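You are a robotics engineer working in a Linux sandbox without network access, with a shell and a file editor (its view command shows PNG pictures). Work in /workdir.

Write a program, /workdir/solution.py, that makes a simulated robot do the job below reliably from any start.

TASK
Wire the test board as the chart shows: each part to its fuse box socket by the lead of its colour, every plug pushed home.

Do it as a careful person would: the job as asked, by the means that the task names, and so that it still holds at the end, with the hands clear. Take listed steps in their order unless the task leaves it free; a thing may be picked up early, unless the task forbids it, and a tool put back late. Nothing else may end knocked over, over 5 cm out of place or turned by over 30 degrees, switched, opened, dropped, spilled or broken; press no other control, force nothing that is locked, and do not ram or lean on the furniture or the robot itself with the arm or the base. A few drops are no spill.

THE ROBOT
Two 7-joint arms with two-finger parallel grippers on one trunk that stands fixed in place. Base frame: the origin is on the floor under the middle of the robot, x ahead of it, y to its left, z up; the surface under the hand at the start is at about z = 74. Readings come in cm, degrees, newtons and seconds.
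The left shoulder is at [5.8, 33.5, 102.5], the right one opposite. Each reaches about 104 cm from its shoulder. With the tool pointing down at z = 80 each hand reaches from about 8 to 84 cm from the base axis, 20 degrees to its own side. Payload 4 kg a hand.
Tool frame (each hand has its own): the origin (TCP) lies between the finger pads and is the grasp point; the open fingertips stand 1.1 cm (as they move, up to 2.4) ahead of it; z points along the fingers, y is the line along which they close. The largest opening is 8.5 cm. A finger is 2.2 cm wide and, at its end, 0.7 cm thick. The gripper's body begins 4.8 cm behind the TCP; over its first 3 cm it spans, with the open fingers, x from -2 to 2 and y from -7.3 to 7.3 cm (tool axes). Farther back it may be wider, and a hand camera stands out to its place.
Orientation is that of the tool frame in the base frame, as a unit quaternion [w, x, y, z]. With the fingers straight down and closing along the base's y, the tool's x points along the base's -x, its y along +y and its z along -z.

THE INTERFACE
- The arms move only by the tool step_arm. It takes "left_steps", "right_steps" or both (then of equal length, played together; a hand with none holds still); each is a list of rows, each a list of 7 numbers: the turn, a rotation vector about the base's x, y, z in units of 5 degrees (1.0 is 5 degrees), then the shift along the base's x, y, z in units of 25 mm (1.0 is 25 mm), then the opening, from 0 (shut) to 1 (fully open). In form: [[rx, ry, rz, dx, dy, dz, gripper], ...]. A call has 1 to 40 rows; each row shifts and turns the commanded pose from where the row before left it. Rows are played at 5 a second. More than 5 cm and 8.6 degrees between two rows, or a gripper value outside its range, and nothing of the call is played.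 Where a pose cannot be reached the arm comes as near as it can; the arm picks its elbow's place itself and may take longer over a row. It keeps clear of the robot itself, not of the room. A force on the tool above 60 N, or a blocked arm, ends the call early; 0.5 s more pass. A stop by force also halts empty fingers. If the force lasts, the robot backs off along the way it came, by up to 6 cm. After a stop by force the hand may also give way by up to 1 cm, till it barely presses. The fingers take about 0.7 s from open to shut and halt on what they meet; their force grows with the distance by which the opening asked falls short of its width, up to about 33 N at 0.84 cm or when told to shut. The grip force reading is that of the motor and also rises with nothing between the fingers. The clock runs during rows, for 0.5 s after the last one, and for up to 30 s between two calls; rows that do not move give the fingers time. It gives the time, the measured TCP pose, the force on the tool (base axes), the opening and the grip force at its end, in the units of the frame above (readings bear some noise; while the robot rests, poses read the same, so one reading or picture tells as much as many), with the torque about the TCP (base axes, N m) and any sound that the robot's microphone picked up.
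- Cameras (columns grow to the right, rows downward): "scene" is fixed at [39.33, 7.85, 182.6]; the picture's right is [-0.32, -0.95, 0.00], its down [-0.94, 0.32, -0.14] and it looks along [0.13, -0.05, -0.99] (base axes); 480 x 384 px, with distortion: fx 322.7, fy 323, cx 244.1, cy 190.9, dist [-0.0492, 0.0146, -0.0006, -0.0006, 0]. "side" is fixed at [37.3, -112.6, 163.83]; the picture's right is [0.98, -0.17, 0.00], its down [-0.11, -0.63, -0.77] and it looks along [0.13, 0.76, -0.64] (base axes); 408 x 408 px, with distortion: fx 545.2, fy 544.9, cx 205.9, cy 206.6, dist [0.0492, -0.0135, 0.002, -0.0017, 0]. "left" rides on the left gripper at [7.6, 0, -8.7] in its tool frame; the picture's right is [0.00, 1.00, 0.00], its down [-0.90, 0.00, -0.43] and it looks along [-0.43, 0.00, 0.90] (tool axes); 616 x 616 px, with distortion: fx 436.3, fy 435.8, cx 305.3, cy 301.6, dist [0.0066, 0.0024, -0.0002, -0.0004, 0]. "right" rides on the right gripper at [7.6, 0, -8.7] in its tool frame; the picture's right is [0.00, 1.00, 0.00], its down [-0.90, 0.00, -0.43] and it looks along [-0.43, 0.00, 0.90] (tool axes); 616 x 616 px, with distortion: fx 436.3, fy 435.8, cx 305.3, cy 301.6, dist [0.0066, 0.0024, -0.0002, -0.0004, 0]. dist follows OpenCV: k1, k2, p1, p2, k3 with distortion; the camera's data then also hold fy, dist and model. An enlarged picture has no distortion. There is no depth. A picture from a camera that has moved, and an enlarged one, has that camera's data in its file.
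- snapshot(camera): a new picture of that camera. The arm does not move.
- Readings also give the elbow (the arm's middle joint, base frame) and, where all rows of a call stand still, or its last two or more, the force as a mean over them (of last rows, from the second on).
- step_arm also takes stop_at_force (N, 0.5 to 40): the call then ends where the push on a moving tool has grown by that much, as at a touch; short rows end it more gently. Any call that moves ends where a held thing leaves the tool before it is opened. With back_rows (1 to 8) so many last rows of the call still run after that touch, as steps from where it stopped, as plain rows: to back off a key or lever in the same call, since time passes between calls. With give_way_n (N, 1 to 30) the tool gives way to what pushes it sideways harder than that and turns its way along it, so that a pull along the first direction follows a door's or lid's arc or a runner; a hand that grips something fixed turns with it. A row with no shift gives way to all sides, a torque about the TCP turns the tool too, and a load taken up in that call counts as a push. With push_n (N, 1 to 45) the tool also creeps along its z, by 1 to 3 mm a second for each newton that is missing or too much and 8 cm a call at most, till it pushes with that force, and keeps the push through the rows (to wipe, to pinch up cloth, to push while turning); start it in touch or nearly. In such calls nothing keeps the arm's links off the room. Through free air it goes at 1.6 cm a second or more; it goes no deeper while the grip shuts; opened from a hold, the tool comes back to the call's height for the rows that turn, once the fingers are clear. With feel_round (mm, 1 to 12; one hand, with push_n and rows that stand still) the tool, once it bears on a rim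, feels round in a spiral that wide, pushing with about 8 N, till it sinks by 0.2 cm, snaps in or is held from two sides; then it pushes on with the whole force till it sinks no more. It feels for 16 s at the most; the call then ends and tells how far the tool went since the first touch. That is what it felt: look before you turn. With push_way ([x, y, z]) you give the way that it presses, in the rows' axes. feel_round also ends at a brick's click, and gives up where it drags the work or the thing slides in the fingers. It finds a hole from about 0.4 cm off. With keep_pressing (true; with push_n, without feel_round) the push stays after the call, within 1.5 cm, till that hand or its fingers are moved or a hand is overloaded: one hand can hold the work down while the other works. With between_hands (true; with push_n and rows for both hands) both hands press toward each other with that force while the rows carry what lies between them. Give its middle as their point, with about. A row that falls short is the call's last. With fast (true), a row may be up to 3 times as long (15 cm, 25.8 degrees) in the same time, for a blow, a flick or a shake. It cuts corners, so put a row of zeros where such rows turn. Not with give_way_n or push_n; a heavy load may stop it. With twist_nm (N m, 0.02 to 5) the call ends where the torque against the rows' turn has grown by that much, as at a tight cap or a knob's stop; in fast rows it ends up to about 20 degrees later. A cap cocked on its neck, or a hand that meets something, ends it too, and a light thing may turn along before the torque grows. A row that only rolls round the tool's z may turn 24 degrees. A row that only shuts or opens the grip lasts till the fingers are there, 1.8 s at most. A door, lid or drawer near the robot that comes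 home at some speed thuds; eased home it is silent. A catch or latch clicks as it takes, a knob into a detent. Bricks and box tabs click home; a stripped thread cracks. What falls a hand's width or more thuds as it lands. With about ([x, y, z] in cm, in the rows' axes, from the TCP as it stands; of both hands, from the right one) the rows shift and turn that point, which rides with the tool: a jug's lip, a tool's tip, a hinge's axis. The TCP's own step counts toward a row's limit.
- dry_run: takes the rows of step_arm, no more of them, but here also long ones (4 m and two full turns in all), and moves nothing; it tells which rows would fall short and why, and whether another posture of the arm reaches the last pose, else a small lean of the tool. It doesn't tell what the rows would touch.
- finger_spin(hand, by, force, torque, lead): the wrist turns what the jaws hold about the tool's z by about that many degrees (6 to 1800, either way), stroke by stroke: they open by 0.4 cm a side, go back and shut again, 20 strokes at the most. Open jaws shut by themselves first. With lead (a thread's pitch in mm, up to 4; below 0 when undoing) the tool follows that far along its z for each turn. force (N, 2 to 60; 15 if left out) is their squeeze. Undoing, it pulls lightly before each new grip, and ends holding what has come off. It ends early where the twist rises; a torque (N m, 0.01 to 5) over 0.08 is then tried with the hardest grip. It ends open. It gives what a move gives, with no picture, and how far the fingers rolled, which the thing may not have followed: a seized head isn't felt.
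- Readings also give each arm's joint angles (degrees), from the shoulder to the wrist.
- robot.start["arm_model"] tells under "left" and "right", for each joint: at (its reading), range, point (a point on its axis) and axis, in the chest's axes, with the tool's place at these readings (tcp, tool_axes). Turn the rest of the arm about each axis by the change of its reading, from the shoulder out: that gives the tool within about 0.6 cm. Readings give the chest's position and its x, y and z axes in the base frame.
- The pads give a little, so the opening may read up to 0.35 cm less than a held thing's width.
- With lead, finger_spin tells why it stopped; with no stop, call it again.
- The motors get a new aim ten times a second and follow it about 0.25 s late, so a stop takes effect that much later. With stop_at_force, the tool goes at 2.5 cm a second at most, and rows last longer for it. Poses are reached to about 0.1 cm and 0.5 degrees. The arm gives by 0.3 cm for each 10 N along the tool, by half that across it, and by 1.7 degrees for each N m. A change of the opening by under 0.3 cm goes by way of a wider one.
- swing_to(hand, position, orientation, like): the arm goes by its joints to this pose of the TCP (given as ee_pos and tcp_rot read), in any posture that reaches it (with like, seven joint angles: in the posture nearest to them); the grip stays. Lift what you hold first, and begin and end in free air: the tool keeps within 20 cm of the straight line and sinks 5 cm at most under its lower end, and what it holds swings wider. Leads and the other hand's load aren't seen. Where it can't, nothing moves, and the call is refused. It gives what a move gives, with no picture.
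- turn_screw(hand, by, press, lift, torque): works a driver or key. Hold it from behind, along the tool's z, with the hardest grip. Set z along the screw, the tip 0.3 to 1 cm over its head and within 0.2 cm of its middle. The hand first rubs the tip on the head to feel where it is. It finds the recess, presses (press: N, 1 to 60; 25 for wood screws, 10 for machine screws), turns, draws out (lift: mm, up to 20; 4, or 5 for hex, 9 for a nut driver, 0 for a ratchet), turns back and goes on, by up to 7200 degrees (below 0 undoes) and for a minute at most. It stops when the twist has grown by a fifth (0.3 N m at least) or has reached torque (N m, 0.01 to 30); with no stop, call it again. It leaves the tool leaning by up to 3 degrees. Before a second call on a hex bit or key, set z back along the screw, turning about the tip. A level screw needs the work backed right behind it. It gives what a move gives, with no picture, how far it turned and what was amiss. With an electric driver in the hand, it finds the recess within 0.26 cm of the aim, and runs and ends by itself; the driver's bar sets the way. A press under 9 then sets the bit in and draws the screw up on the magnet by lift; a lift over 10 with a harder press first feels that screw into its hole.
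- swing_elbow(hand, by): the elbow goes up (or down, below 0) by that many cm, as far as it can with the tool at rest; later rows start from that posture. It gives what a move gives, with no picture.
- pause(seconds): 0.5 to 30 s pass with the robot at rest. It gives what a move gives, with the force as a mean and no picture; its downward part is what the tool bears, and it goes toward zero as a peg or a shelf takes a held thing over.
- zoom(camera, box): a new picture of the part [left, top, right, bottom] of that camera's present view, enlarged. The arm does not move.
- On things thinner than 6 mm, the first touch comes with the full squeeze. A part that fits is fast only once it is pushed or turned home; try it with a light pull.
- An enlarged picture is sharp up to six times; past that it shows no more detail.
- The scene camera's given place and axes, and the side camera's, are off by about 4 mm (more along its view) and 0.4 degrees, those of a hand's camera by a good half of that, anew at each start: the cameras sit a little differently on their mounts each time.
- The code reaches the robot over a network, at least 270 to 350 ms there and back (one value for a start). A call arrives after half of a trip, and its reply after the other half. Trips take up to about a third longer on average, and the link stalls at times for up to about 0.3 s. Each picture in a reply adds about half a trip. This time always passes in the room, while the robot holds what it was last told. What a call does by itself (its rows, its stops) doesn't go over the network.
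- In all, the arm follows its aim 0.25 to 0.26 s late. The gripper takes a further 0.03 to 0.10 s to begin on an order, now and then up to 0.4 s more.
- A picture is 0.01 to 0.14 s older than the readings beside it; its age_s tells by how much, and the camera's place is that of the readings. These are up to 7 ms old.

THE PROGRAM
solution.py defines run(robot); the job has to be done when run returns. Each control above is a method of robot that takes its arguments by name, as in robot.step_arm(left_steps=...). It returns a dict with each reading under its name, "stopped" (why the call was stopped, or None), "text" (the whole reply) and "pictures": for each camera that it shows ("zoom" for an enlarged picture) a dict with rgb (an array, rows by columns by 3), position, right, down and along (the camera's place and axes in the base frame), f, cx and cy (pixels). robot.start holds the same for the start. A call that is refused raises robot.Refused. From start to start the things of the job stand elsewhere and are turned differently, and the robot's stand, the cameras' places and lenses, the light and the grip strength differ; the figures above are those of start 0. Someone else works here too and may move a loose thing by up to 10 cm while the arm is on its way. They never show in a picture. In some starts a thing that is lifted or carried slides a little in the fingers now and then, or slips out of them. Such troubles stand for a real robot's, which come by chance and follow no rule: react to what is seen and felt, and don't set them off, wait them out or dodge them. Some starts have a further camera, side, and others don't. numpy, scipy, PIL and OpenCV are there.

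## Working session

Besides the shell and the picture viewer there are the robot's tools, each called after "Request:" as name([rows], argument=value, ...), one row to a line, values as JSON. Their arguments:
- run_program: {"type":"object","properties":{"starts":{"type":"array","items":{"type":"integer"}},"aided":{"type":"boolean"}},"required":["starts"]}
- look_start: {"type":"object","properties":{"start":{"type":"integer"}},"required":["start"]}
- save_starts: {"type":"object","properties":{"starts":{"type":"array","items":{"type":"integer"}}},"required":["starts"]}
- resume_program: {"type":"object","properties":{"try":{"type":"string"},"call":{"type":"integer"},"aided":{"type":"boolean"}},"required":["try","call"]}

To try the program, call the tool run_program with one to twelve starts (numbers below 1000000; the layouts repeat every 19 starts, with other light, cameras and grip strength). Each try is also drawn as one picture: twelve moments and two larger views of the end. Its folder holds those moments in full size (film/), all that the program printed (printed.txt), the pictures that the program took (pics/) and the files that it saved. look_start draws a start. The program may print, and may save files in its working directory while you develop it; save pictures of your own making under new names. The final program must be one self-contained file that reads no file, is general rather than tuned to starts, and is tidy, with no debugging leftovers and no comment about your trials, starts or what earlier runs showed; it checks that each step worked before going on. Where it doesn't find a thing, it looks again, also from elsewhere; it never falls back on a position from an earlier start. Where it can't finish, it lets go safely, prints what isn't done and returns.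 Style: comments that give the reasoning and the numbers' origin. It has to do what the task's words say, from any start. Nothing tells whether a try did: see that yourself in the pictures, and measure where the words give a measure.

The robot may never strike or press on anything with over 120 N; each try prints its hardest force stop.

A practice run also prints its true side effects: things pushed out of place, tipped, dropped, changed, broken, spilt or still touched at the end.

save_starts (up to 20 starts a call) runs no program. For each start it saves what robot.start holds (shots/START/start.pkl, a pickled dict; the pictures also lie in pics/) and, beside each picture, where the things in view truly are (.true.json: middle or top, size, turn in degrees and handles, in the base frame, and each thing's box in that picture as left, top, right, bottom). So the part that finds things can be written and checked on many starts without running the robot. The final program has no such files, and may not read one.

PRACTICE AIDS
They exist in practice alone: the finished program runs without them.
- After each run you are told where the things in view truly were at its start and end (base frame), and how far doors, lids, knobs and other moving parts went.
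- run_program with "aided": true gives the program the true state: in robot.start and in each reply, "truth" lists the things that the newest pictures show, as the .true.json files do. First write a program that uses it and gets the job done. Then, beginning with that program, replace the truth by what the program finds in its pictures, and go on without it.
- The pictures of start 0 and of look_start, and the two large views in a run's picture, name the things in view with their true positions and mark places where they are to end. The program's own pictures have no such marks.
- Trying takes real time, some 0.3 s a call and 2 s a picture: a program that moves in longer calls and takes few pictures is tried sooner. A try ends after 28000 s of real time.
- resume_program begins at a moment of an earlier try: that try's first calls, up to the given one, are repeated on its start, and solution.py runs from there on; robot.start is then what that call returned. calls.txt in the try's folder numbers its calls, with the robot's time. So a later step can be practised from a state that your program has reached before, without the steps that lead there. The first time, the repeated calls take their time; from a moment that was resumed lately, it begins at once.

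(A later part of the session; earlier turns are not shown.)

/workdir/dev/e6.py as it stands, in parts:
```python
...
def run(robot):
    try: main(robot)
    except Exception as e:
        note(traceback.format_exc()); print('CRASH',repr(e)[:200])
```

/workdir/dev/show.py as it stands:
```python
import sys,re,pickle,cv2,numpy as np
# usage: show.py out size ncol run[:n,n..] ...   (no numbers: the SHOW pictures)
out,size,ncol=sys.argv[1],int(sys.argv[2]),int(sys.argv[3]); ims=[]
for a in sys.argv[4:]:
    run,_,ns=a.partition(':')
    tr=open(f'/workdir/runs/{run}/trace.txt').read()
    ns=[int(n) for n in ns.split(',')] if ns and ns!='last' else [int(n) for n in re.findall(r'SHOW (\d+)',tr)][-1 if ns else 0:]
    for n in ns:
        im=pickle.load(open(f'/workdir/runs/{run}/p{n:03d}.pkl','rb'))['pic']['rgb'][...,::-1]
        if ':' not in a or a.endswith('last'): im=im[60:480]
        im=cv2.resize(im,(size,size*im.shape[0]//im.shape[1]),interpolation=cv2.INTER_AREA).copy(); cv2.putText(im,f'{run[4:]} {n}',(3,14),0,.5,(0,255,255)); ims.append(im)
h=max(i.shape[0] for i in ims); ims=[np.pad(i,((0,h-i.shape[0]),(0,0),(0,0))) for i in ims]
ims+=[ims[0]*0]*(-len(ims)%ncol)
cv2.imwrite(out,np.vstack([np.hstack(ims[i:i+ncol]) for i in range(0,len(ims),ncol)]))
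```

```bash
cd /workdir
grep -h 'plug \[' runs/013_start*/trace.txt | sed 's/.*over floor//' | awk '{print}' | tr -d '[]' | awk '{printf "%s %s dz=%s t=%s m=%s | ", $1,$3,$7,$9,$11; if (NR%4==0) print ""}' | head -60
```

```text
0.67 1.06 dz=-0.1 t=90 m=90 | 0.85 0.98 dz=0.03 t=79 m=78 | 0.63 1.08 dz=0.04 t=90 m=89 | 0.54 1.06 dz=0.13 t=90 m=89 | 
0.60 0.97 dz=0.07 t=90 m=88 | 0.56 1.09 dz=0.11 t=90 m=90 | 0.69 1.02 dz=-0.12 t=90 m=89 | 0.58 0.92 dz=0.09 t=90 m=89 | 
0.61 0.98 dz=0.06 t=90 m=90 | 0.49 1.08 dz=0.17 t=90 m=89 | 0.60 1.05 dz=0.07 t=90 m=90 | 0.61 0.97 dz=0.06 t=90 m=88 | 
0.58 1.06 dz=-0.01 t=90 m=89 | 0.55 1.06 dz=0.01 t=90 m=89 | 0.57 1.03 dz=0.09 t=90 m=89 | 0.56 1.09 dz=0.01 t=90 m=90 | 
0.61 1.08 dz=-0.07 t=90 m=90 | 0.55 1.09 dz=0.1 t=90 m=90 | 0.54 1.09 dz=0.01 t=90 m=90 | 0.87 1.03 dz=0.08 t=86 m=87 | 
0.58 1.08 dz=-0.03 t=90 m=89 | 0.54 0.94 dz=0.11 t=90 m=88 | 0.50 1.08 dz=0.15 t=90 m=90 | 0.56 1.02 dz=0.09 t=90 m=89 | 
1.11 0.79 dz=-0.03 t=66 m=68 | 0.58 1.00 dz=0.07 t=90 m=90 | 0.52 0.99 dz=0.03 t=90 m=90 | 0.58 0.94 dz=0.06 t=90 m=89 | 
0.51 1.02 dz=0.04 t=90 m=89 | 1.07 0.92 dz=-0. t=66 m=69 | 0.58 1.08 dz=-0.03 t=90 m=89 | 0.59 1.02 dz=0.06 t=90 m=89 | 
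0.52 1.08 dz=0.13 t=90 m=90 | 1.04 0.92 dz=0.03 t=67 m=69 | 0.48 1.08 dz=0.08 t=90 m=90 | 0.71 1.09 dz=-0.05 t=89 m=88 | 
0.58 1.01 dz=-0.02 t=90 m=89 | 0.66 1.09 dz=0. t=90 m=90 | 0.85 1.04 dz=0.02 t=77 m=79 | 0.50 1.08 dz=0.05 t=90 m=90 | 
0.95 0.97 dz=0.03 t=69 m=72 | 0.58 1.06 dz=0.08 t=90 m=90 | 0.50 1.09 dz=0.15 t=90 m=90 | 0.61 1.01 dz=0.04 t=90 m=89 | 
0.61 1.02 dz=0.05 t=90 m=89 | 0.64 1.02 dz=0.01 t=90 m=89 | 0.52 1.02 dz=0.13 t=90 m=89 | 0.51 1.02 dz=0.15 t=90 m=89 | 
0.72 1.02 dz=-0.06 t=90 m=89 | 0.56 1.04 dz=0.1 t=90 m=90 | 1.12 0.79 dz=-0.04 t=65 m=68 | 0.62 0.99 dz=0.04 t=90 m=89 | 
0.61 0.98 dz=-0.05 t=90 m=89 | 0.48 1.08 dz=0.17 t=90 m=90 | 0.53 1.11 dz=0.12 t=90 m=89 | 0.51 1.02 dz=0.14 t=90 m=90 | 
0.50 1.08 dz=0.06 t=90 m=90 | 0.54 1.01 dz=0.01 t=90 m=88 | 0.50 1.09 dz=0.16 t=90 m=90 | 0.65 1.01 dz=0.01 t=90 m=89 | 
0.55 1.10 dz=0.01 t=90 m=90 | 0.65 1.06 dz=-0.05 t=90 m=90 | 0.61 0.99 dz=-0. t=90 m=90 | 0.65 0.94 dz=0.05 t=90 m=88 | 
0.95 0.99 dz=-0.03 t=78 m=78 | 0.67 1.08 dz=0.03 t=90 m=89 | 0.58 1.00 dz=0.12 t=90 m=89 | 0.56 0.99 dz=0.04 t=90 m=89 | 
0.58 1.06 dz=0.12 t=90 m=90 | 0.64 1.01 dz=-0.03 t=90 m=89 | 0.56 0.96 dz=0.04 t=90 m=90 | 0.64 1.02 dz=0.07 t=87 m=89 | 
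0.62 0.93 dz=0.08 t=87 m=85 | 0.56 1.02 dz=0.14 t=90 m=90 | 0.79 1.00 dz=0.21 t=93 m=88 | 0.89 0.97 dz=0.11 t=93 m=88 | 
0.57 0.94 dz=0.03 t=90 m=89 | 0.64 1.08 dz=0.06 t=90 m=90 | 1.44 1.03 dz=-0.02 t=81 m=82 | 1.43 0.96 dz=-0.02 t=81 m=83 | 
0.55 1.09 dz=0.15 t=90 m=90 | 0.62 1.03 dz=-0.02 t=90 m=89 | 0.83 0.89 dz=0.09 t=76 m=79 | 0.60 1.01 dz=0. t=90 m=90 | 
0.52 1.05 dz=0.08 t=90 m=89 | 0.61 1.01 dz=0.1 t=90 m=90 | 0.51 1.05 dz=0.19 t=90 m=90 | 0.59 1.05 dz=0.11 t=90 m=90 | 
0.61 1.05 dz=0.1 t=88 m=88 | 1.11 0.95 dz=0.02 t=66 m=68 | 0.50 1.09 dz=0.03 t=90 m=90 | 0.63 0.96 dz=0. t=90 m=89 | 
0.58 1.04 dz=0.06 t=90 m=89 | 0.42 1.09 dz=0.11 t=90 m=89 | 0.51 1.09 dz=0.03 t=90 m=89 | 0.55 1.01 dz=-0.01 t=90 m=88 | 
0.57 1.11 dz=0.07 t=90 m=89 | 0.66 0.97 dz=-0.02 t=90 m=88 | 0.68 1.10 dz=-0.04 t=90 m=89 | 0.60 1.10 dz=0.04 t=90 m=90 | 
0.88 1.00 dz=-0.03 t=79 m=78 | 0.62 1.08 dz=0.02 t=90 m=90 | 0.62 1.02 dz=-0.08 t=90 m=89 | 0.89 0.88 dz=-0.03 t=76 m=78 | 
0.61 0.99 dz=-0.07 t=90 m=89 | 0.55 1.11 dz=-0.01 t=90 m=89 | 0.50 1.12 dz=0.14 t=90 m=89 | 0.64 1.01 dz=-0. t=90 m=88 | 
0.63 1.08 dz=0. t=90 m=89 | 0.61 0.97 dz=0.03 t=90 m=89 | 0.63 1.02 dz=0.01 t=90 m=89 | 0.60 1.02 dz=-0.06 t=90 m=90 | 
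0.61 1.02 dz=0.02 t=90 m=89 | 0.60 1.02 dz=-0.06 t=90 m=90 | 0.48 1.06 dz=0.05 t=90 m=90 | 0.59 1.02 dz=-0.06 t=90 m=89 | 
0.60 1.02 dz=0.04 t=90 m=89 | 0.55 0.74 dz=0.08 t=90 m=90 | 0.54 1.07 dz=0.04 t=90 m=90 | 0.56 1.10 dz=0.12 t=90 m=89 | 
0.65 1.01 dz=0.03 t=90 m=89 | 0.62 1.09 dz=-0.04 t=90 m=90 | 0.57 1.07 dz=0.01 t=90 m=90 | 0.64 1.00 dz=0.04 t=90 m=90 | 
0.49 1.09 dz=0.2 t=90 m=89 | 0.56 0.97 dz=0.12 t=90 m=89 | 0.50 1.06 dz=0.08 t=90 m=89 | 0.58 1.07 dz=0.11 t=90 m=90 | 
0.56 1.09 dz=0.12 t=90 m=89 | 0.55 1.04 dz=0.03 t=90 m=89 | 1.06 0.77 dz=0.05 t=66 m=69 | 0.62 0.97 dz=0.06 t=90 m=90 | 
0.50 1.07 dz=0.09 t=90 m=89 | 0.58 1.10 dz=0.11 t=90 m=89 | 0.59 1.09 dz=0.09 t=90 m=90 | 0.51 1.08 dz=0.17 t=90 m=89 | 
0.57 1.09 dz=0.11 t=90 m=90 | 0.58 1.09 dz=-0. t=90 m=89 | 0.56 1.09 dz=0.02 t=90 m=90 | 0.52 1.10 dz=0.17 t=90 m=89 | 
0.55 1.06 dz=0.01 t=90 m=90 | 0.63 1.05 dz=0.03 t=90 m=89 | 0.51 1.08 dz=0.05 t=90 m=89 | 0.83 0.95 dz=0.05 t=79 m=79 | 
0.55 1.09 dz=0.02 t=90 m=90 | 0.55 1.01 dz=0.02 t=90 m=89 | 1.12 0.80 dz=-0.03 t=66 m=69 | 0.51 0.97 dz=0.16 t=90 m=89 | 
0.56 1.09 dz=0.01 t=90 m=89 | 0.39 1.07 dz=0.28 t=90 m=90 | 0.52 0.96 dz=0.15 t=90 m=89 | 0.77 1.07 dz=0.1 t=79 m=81 | 
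0.63 1.07 dz=0.03 t=90 m=90 | 0.62 1.09 dz=0.05 t=90 m=89 | 0.55 1.07 dz=0.02 t=90 m=90 | 0.71 1.07 dz=-0.04 t=90 m=89 | 
0.63 1.08 dz=-0.06 t=90 m=90 | 1.09 0.97 dz=0. t=68 m=71 | 0.59 1.04 dz=0.09 t=90 m=89 | 0.59 1.07 dz=0.09 t=90 m=90 | 
0.62 0.93 dz=0.06 t=90 m=89 | 0.58 1.04 dz=-0. t=90 m=89 | 0.66 1.05 dz=0.02 t=90 m=90 | 0.80 0.91 dz=0.09 t=79 m=81 | 
0.55 0.98 dz=0.03 t=90 m=90 | 0.67 0.99 dz=-0.1 t=90 m=89 | 0.56 1.05 dz=0.02 t=90 m=89 | 0.57 1.02 dz=0.11 t=90 m=89 | 
0.48 1.05 dz=0.19 t=90 m=90 | 0.65 1.02 dz=0.02 t=90 m=89 | 0.59 0.94 dz=-0.01 t=90 m=89 | 0.51 1.05 dz=0.16 t=90 m=90 | 
```

```bash
cd /workdir && for s in 0 1 2 3 4 5 6 7; do echo "== $s"; grep -B7 -A0 'did not snap' runs/013_start$s/trace.txt | grep -E 'in hand|tip|push|stopped' | cut -c1-190; grep -E ' pop|thud' runs/013_start$s/trace.txt | cut -c1-170; done
```

```text
== 0
== 1
    in hand -0.05 0.68 TRUE-mine [-0.04  0.01  0.11] tilt 0 mine 0
       #296 t=644.5 step_  L [64.03, 13.42, 80.11] J [-18, 57, -51, 108, 113, 27, 101] w 1.29 F [-1.86, 0.73, 6.78] stopped in row 3 (left hand): it sank and bears again, or is held from  
    tip [0.02 0.05 0.2 ]
    in hand 0.10 0.66 TRUE-mine [ 0.01  0.04 -0.06] tilt 4 mine 0
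    tip [-0.21  0.22  0.08]
    in hand 0.05 0.74 TRUE-mine [-0.14  0.03 -0.14] tilt 3 mine 0
    tip [-0.3   0.03  0.04]
    in hand 0.05 0.74 TRUE-mine [-0.   -0.04  0.05] tilt 2 mine 0
       #421 t=931.0 step_  L [64.63, 14.05, 80.14] J [-28, 65, -59, 95, -125, -24, 14] w 1.29 F [-2.0, 1.52, 6.98] stopped in row 3 (left hand): it sank and bears again, or is held from  
    tip [0.01 0.03 0.25]
== 2
    in hand 0.10 0.63 TRUE-mine [-0.01  0.04  0.07] tilt 1 mine 0
    tip [-0.16  0.25 -0.01]
       #658 t=1493.7 step_  R [51.96, -11.56, 82.56] J [-35, 72, -78, 102, -126, -45, 38] w 1.28 F [-0.3, -0.4, -0.5]  pop 
== 3
       #96 t=236.4 step_  L [56.39, -1.33, 82.41] J [-15, 67, -68, 96, -116, -32, 5] w 1.27 F [0.3, 0.1, 0.1]  pop 
       #171 t=427.7 step_  L [56.39, -1.35, 82.48] J [-15, 67, -68, 96, -114, -33, 4] w 1.26 F [-0.3, 0.2, 0.8]  pop 
       #249 t=619.8 step_  L [56.48, -1.28, 82.53] J [-15, 67, -68, 96, -116, -32, 5] w 1.28 F [0.0, 1.1, 1.8]  pop 
       #680 t=1553.3 step_  L [55.28, -3.36, 82.57] J [21, 64, -60, 89, 94, 80, 58] w 1.27 F [0.2, -0.2, 0.1]  pop 
== 4
    in hand 0.05 0.84 TRUE-mine [ 0.03 -0.04  0.09] tilt 1 mine 0
       #404 t=841.5 step_  L [60.18, -3.98, 80.63] J [18, 62, -51, 91, 98, 62, 69] w 1.27 F [-1.76, 1.32, 6.49] stopped in row 3 (left hand): it sank and bears again, or is held from  
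    tip [ 0.08 -0.03  0.26]
== 5
    in hand 0.05 0.83 TRUE-mine [0.04 0.01 0.07] tilt 1 mine 0
    tip [-0.17  0.17 -0.05]
    in hand 0.00 0.81 TRUE-mine [-0.02 -0.05  0.03] tilt 1 mine 0
    tip [-0.34  0.05 -0.09]
    in hand 0.05 0.83 TRUE-mine [-0.08  0.08 -0.13] tilt 1 mine 0
       #485 t=1044.7 step_  L [59.72, 1.73, 79.79] J [-17, 67, -61, 100, -98, -22, -18] w 1.28 F [-0.48, 0.21, 8.06] stopped in row 3 (left hand): it sank and bears again, or is held from  
    tip [ 0.12  0.15 -0.11]
    in hand -0.05 0.84 TRUE-mine [-0.16  0.09  0.01] tilt 0 mine 0
    tip [-0.19  0.05 -0.14]
    in hand 0.00 0.82 TRUE-mine [-0.04  0.08  0.06] tilt 0 mine 0
       #558 t=1206.3 step_  L [58.77, 0.47, 79.99] J [10, 56, -46, 108, 115, 48, 65] w 1.27 F [-0.67, 0.28, 8.22] stopped in row 3 (left hand): it sank and bears again, or is held from  
    tip [-0.04  0.01  0.03]
    in hand 0.00 0.84 TRUE-mine [-0.03  0.03  0.05] tilt 0 mine 0
       #594 t=1283.7 step_  L [59.75, 1.4, 80.17] J [-15, 66, -61, 100, -96, -24, -24] w 1.26 F [-1.69, 1.23, 6.95] stopped in row 3 (left hand): it sank and bears again, or is held from  
    tip [ 0.09 -0.08  0.23]
       #523 t=1142.4 swing  L [44.88, -25.71, 88.99] J [7, 77, -76, 76, -144, -35, -120] w 1.28 F [-0.3, -0.1, 0.0] dJ 1  pop 
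== 6
== 7
    in hand -0.10 0.82 TRUE-mine [-0.24  0.06  0.1 ] tilt 2 mine 0
    tip [-0.21 -0.1  -0.27]
    in hand 0.10 0.67 TRUE-mine [-0.11  0.05  0.04] tilt 3 mine 0
       #332 t=715.9 step_  L [63.98, 13.39, 80.03] J [-23, 64, -61, 110, 119, 36, 101] w 1.3 F [-1.04, 0.32, 7.9] stopped in row 3 (left hand): it sank and bears again, or is held from  
    tip [-0.04 -0.01  0.17]
```

```bash
cd /workdir && sed -n '/#38[0-9] /,/#525 /p' runs/013_start5/trace.txt | grep -vE 'snaps|zoom' | cut -c1-200 | grep -E -A7 -B3 'in hand .*tilt [0-9] |pop' | cut -c5- | sed 's/J \[[^]]*\]//' | head -90; grep -c . runs/013_start5/trace.txt
```

```text
   #380 t=786.1 swing  L [47.15, 6.19, 89.69]  w 1.27 F [0.5, 0.8, 0.3] dJ 1   
   #381 t=787.8 swing  L [51.93, -2.25, 89.56]  w 1.27 F [0.6, -0.8, -0.8] dJ 1   
   #382 t=789.4 step_  L [51.89, -2.34, 82.79]  w 1.27 F [-0.4, 1.3, 1.1]   
in hand 0.15 0.55 TRUE-mine [-0.01  0.01 -0.14] tilt 2 mine 0
   #384 t=791.1 step_  L [51.96, -2.32, 81.68]  w 1.27 F [0.3, -0.2, 0.5]   
   #385 t=798.5 step_  L [51.98, -2.12, 80.54]  w 1.27 F [-0.4, -0.05, 7.18] stopped in row 3 (left hand): it sank and bears again, or is held from snap 
tip [0.06 0.08 0.04]
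   #386 t=800.0 step_  L [51.98, -2.14, 80.64]  w 2.6 F [-0.04, -0.2, -0.19]   
   #387 t=801.8 step_  L [52.02, 2.08, 86.37]  w 2.6 F [0.5, 0.2, 0.2]   
   #388 t=803.3 step_  L [52.11, 1.9, 94.21]  w 2.6 F [-0.6, 0.2, -0.8]   
   #389 t=805.0 step_  L [52.09, 1.87, 94.16]  w 8.5 F [0.15, -0.1, 0.32]   

   #408 t=843.1 swing  R [53.69, -3.15, 101.65]  w 1.3 F [0.2, 0.0, 0.1] dJ 2   
   #409 t=844.8 swing  R [58.97, -0.85, 99.93]  w 1.3 F [0.4, 0.0, -0.5] dJ 1   
   #410 t=847.6 step_  R [59.02, -0.82, 82.35]  w 1.3 F [0.0, -0.1, -0.2]   
in hand 0.05 0.83 TRUE-mine [0.04 0.01 0.07] tilt 1 mine 0
   #412 t=849.4 step_  R [59.07, -0.82, 81.15]  w 1.3 F [-0.5, 0.2, -0.9]   
   #413 t=867.2 step_  R [58.82, -0.71, 79.86]  w 1.32 F [-0.32, 0.13, 7.81]   
tip [-0.17  0.17 -0.05]
   #414 t=869.1 step_  R [58.06, 0.07, 86.28]  w 1.27 F [0.1, 0.0, -0.2]   
ge lead: the plug did not snap home
   #415 t=870.1 step_  R [57.17, 1.05, 86.42]  w 1.27 F [0.3, 0.4, 0.5]   
spots [(np.float64(0.3), array([-20.06,  14.07])), (np.float64(0.6), array([-20.06, -22.07])), (np.float64(0.7), array([-18.07, -24.06]))]

   #444 t=933.8 swing  L [51.6, -3.75, 102.03]  w 1.26 F [-0.3, -0.2, -0.5] dJ 2   
   #445 t=935.8 swing  L [58.93, 0.44, 99.79]  w 1.26 F [0.7, 0.1, -0.6] dJ 3   
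   #446 t=938.6 step_  L [58.97, 0.4, 82.19]  w 1.26 F [0.0, -0.2, 0.4]   
in hand 0.00 0.81 TRUE-mine [-0.02 -0.05  0.03] tilt 1 mine 0
   #448 t=940.2 step_  L [58.95, 0.47, 81.06]  w 1.26 F [-0.7, -0.3, -0.2]   
   #449 t=958.1 step_  L [58.56, 0.48, 79.72]  w 1.26 F [0.76, 1.07, 7.57]   
tip [-0.34  0.05 -0.09]
   #450 t=960.0 step_  L [58.7, 0.99, 86.22]  w 1.26 F [-0.2, -1.1, -0.5]   
ge lead: the plug did not snap home
   #451 t=961.1 step_  L [58.55, 1.45, 86.37]  w 1.26 F [-0.6, 1.2, -0.7]   
spots [(np.float64(0.3), array([-20.06,  14.07])), (np.float64(0.6), array([-20.06, -22.07])), (np.float64(0.7), array([-18.07, -24.06]))]

   #480 t=1022.6 swing  L [53.89, -2.51, 101.59]  w 1.28 F [0.0, 0.1, 0.1] dJ 3   
   #481 t=1024.9 swing  L [59.65, 1.56, 99.9]  w 1.28 F [-0.5, 0.7, -0.5] dJ 2   
   #482 t=1027.7 step_  L [59.58, 1.53, 82.22]  w 1.28 F [-0.3, -0.1, -1.3]   
in hand 0.05 0.83 TRUE-mine [-0.08  0.08 -0.13] tilt 1 mine 0
   #484 t=1029.4 step_  L [59.58, 1.66, 81.15]  w 1.28 F [-0.7, -0.3, -0.1]   
   #485 t=1044.7 step_  L [59.72, 1.73, 79.79]  w 1.28 F [-0.48, 0.21, 8.06] stopped in row 3 (left hand): it sank and bears again, or is held from  
tip [ 0.12  0.15 -0.11]
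   #486 t=1046.6 step_  L [59.49, 1.61, 86.9]  w 1.28 F [0.2, -0.8, 0.1]   
ge lead: the plug did not snap home
   #487 t=1047.6 step_  L [59.49, 1.63, 86.98]  w 1.28 F [0.7, -1.0, 0.4]   
spots [(np.float64(0.3), array([-20.06,  14.07])), (np.float64(0.6), array([-20.06, -22.07])), (np.float64(0.7), array([-18.07, -24.06]))]

   #514 t=1106.0 swing  L [54.11, -2.4, 101.6]  w 1.28 F [0.0, -0.9, 0.3] dJ 3   
   #515 t=1108.1 swing  L [59.65, 1.57, 99.92]  w 1.28 F [-0.2, -0.4, -0.7] dJ 2   
   #516 t=1110.9 step_  L [59.51, 1.62, 82.34]  w 1.28 F [0.2, 0.1, 0.3]   
in hand -0.05 0.84 TRUE-mine [-0.16  0.09  0.01] tilt 0 mine 0
   #518 t=1112.5 step_  L [59.57, 1.64, 81.18]  w 1.28 F [-0.7, -0.2, -0.4]   
   #519 t=1130.5 step_  L [59.43, 1.61, 79.76]  w 1.28 F [0.34, 0.6, 7.47]   
tip [-0.19  0.05 -0.14]
   #520 t=1132.5 step_  L [59.56, 1.6, 86.37]  w 1.28 F [0.2, 0.0, 0.0]   
ge lead: the plug did not snap home
   #521 t=1133.5 step_  L [59.44, 1.54, 86.45]  w 1.28 F [0.6, 0.7, -0.1]   
spots [(np.float64(0.3), array([-20.06,  14.07])), (np.float64(0.6), array([-20.06, -22.07])), (np.float64(0.7), array([-18.07, -24.06]))]
   #522 t=1138.4 swing  L [51.61, -4.83, 101.69]  w 1.28 F [0.2, 0.3, -0.6] dJ 1   
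   #523 t=1142.4 swing  L [44.88, -25.71, 88.99]  w 1.28 F [-0.3, -0.1, 0.0] dJ 1  pop 
   #524 t=1143.8 swing  L [44.05, -28.21, 87.42]  w 1.28 F [0.9, -0.1, -0.6] dJ 2   
   #525 t=1145.7 step_  L [44.11, -28.29, 78.11]  w 1.28 F [0.1, 0.6, 0.1]   
857
```

```bash
cd /workdir && grep -B6 'did not snap' runs/013_start1/trace.txt | grep zoom | cut -c1-40; grep -B6 'did not snap' runs/013_start[247]/trace.txt | grep zoom | cut -c1-60; python3 dev/show.py v/m.png 330 6 013_start5:411,447,483,517,556,592 013_start1:294,419 013_start4:402 013_start7:330
```

```text
       #294 t=638.6 zoom left    
       #325 t=700.2 zoom left    
       #387 t=851.2 zoom left    
       #419 t=923.7 zoom left    
runs/013_start2/trace.txt-       #432 t=982.0 zoom left    
runs/013_start4/trace.txt-       #402 t=836.3 zoom left    
runs/013_start7/trace.txt-       #190 t=422.7 zoom right    
runs/013_start7/trace.txt-       #330 t=708.7 zoom left    
```

View /workdir/v/m.png

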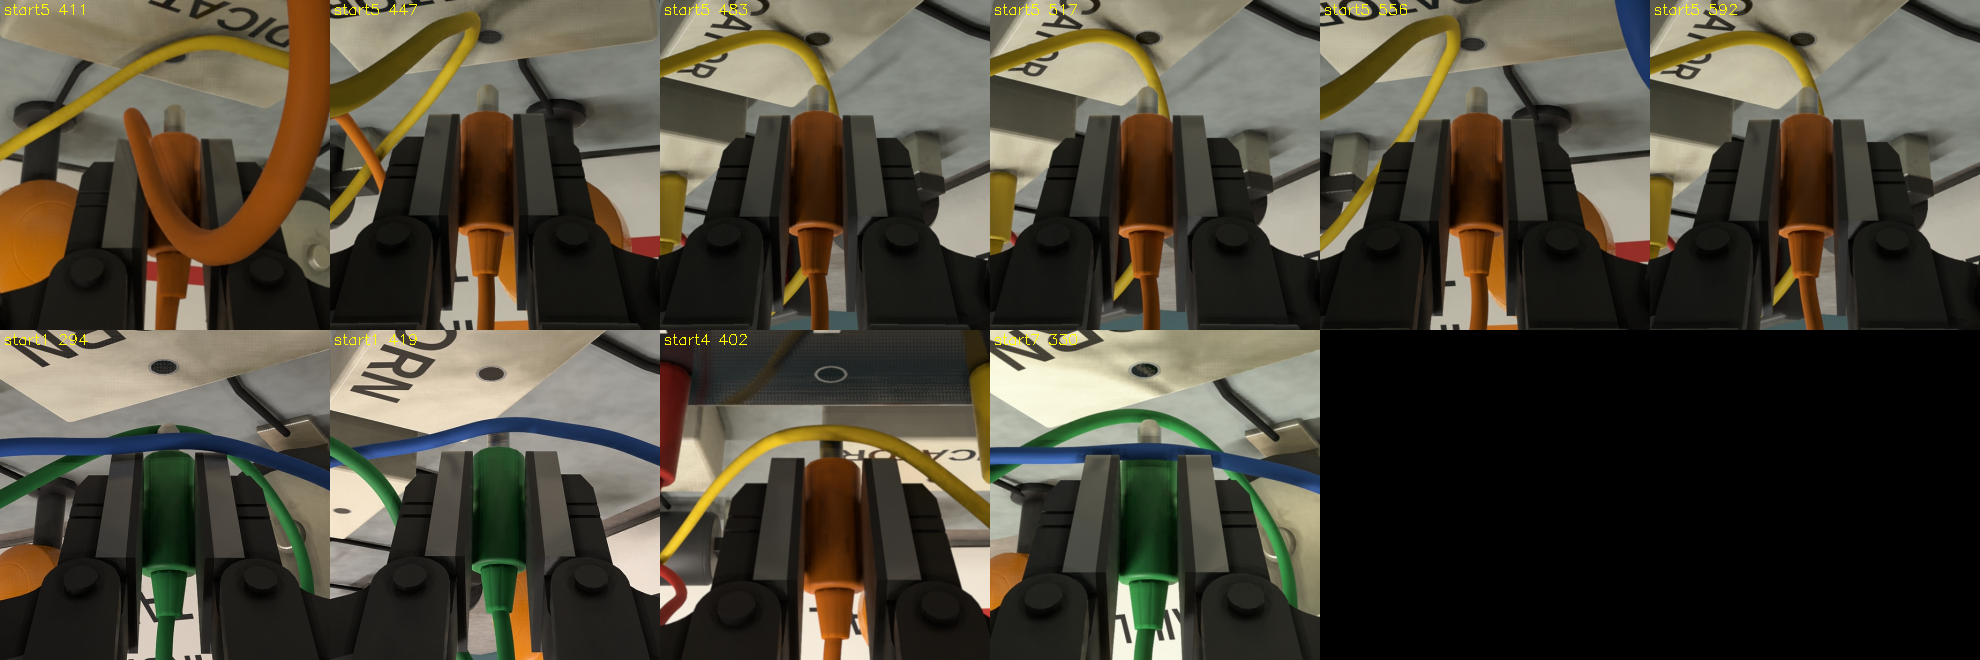

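```bash
cd /workdir && wc -l src/*.py dev/*.py && cat dev/build.sh && cat src/10_head.py
```

```text
   86 src/10_head.py
   83 src/20_view.py
  194 src/30_arm.py
  224 src/40_rig.py
  243 src/50_survey.py
  194 src/60_leads.py
   88 src/70_grips.py
  418 src/80_job.py
   53 dev/base.py
   25 dev/cam.py
   19 dev/e1.py
   31 dev/e2.py
   21 dev/e3.py
   24 dev/e4.py
   13 dev/e5.py
   15 dev/e6.py
   42 dev/kin.py
   46 dev/load.py
   12 dev/mont.py
   14 dev/show.py
   60 dev/trace.py
 1905 total
#!/bin/bash
# usage: build.sh [extra dev files...]
cd /workdir; cat src/*.py "$@" > solution.py; python3 -m py_compile solution.py
"""Wire the test board as its chart shows.

The sockets face up and the plugs lie flat, so each plug is taken slantwise
from its cable side: a quarter turn then stands it pin down with the hand
still above it and the hand camera looking at the pin.

Lengths are in cm, angles in radians unless a name or comment says degrees.
"""
import collections
import itertools

import cv2
import numpy as np
from scipy.optimize import least_squares, linear_sum_assignment
from scipy.spatial.transform import Rotation

HANDS = ("left", "right")
SIDE = {"left": 1.0, "right": -1.0}
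OTHER = {"left": "right", "right": "left"}
UP = np.array([0.0, 0.0, 1.0])
TABLE_Z = 74.0      # the task's figure; the survey of the board refines it
FULL_OPEN = 8.5     # the task's largest opening
# A hand camera's place and axes (right, down, along) in the tool frame: the
# task's figures, with one more digit from the pictures' camera data.
CAMERA_AT = np.array([7.57, 0.0, -8.68])
CAMERA_AXES = np.array([[0.0, 1.0, 0.0], [-0.9024, 0.0, -0.4309], [-0.4309, 0.0, 0.9024]])

# A plug, measured in enlarged hand pictures. Its place is the middle of its body.
BODY_LENGTH, BODY_RADIUS = 2.7, 0.65
PIN_LENGTH = 0.9
BOOT_LENGTH, BOOT_RADII = 0.9, (0.40, 0.27)
CABLE_RADIUS = 0.175
TIP_AHEAD = BODY_LENGTH / 2 + PIN_LENGTH
BOOT_BEHIND = BODY_LENGTH / 2 + BOOT_LENGTH
# There are 30.5 cm of cable from boot to boot; its two end bends use up the rest.
TETHER = 26.0

# The board, triangulated from hand pictures. Its own frame starts on the table
# under the middle fuse socket; x runs to the parts, y to the left.
FUSE_TOP, TERMINAL_TOP, PLATE_TOP = 3.6, 3.0, 0.4
SOCKETS = np.array([[0.0, 4.0 * k, FUSE_TOP] for k in (2, 1, 0, -1, -2)]
                   + [[8.6, 12.5 * k, TERMINAL_TOP] for k in (2, 1, 0, -1, -2)])
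FUSES, TERMINALS = range(5), range(5, 10)
RING_RADIUS, HOLE_RADIUS = 0.38, 0.34
# Boxes are (x0, x1, y0, y1, top).
PLATE = (-4.9, 24.4, -32.3, 32.3, PLATE_TOP)
FUSE_BOX = (-3.7, 1.7, -10.4, 10.4, FUSE_TOP)
FUSE_LUGS = (-2.2, 0.6, -12.8, 12.8, 0.8)
BLOCKS = [(5.3, 9.9, y - 4.1, y + 4.1, TERMINAL_TOP) for y in SOCKETS[5:, 1]]
PARTS = (14.5, 26.0, -32.3, 32.3, 14.0)     # as tall as the headlamp throughout
CHART_ZONE = (24.5, 60.0, -45.0, 45.0, 28.0)
TABLE_AREA = (-25.0, 50.0, -65.0, 65.0)

# Hue bands in degrees, after the table has been balanced to grey; the limits
# lie midway between the colours of the leads.
HUES = {"red": (-25, 13), "orange": (13, 38), "yellow": (38, 75),
        "green": (105, 165), "blue": (207, 245)}


class Failed(Exception):
    """A step did not work; the caller may look again and try anew."""


def unit(v):
    v = np.asarray(v, float)
    return v / np.maximum(np.linalg.norm(v, axis=-1, keepdims=True), 1e-9)


def turn(axis, angle):
    return Rotation.from_rotvec(unit(axis) * angle).as_matrix()


def heading(angle):
    return np.array([np.cos(angle), np.sin(angle), 0.0])


def angle_between(a, b):
    """The angle of the turn that takes frame a to frame b (also for stacks)."""
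    return np.arccos(np.clip(((a * b).sum((-1, -2)) - 1) / 2, -1, 1))


def grid(xs, ys, z):
    x, y = np.meshgrid(xs, ys, indexing="ij")
    return np.stack([x, y, np.full_like(x, z)], -1)
```

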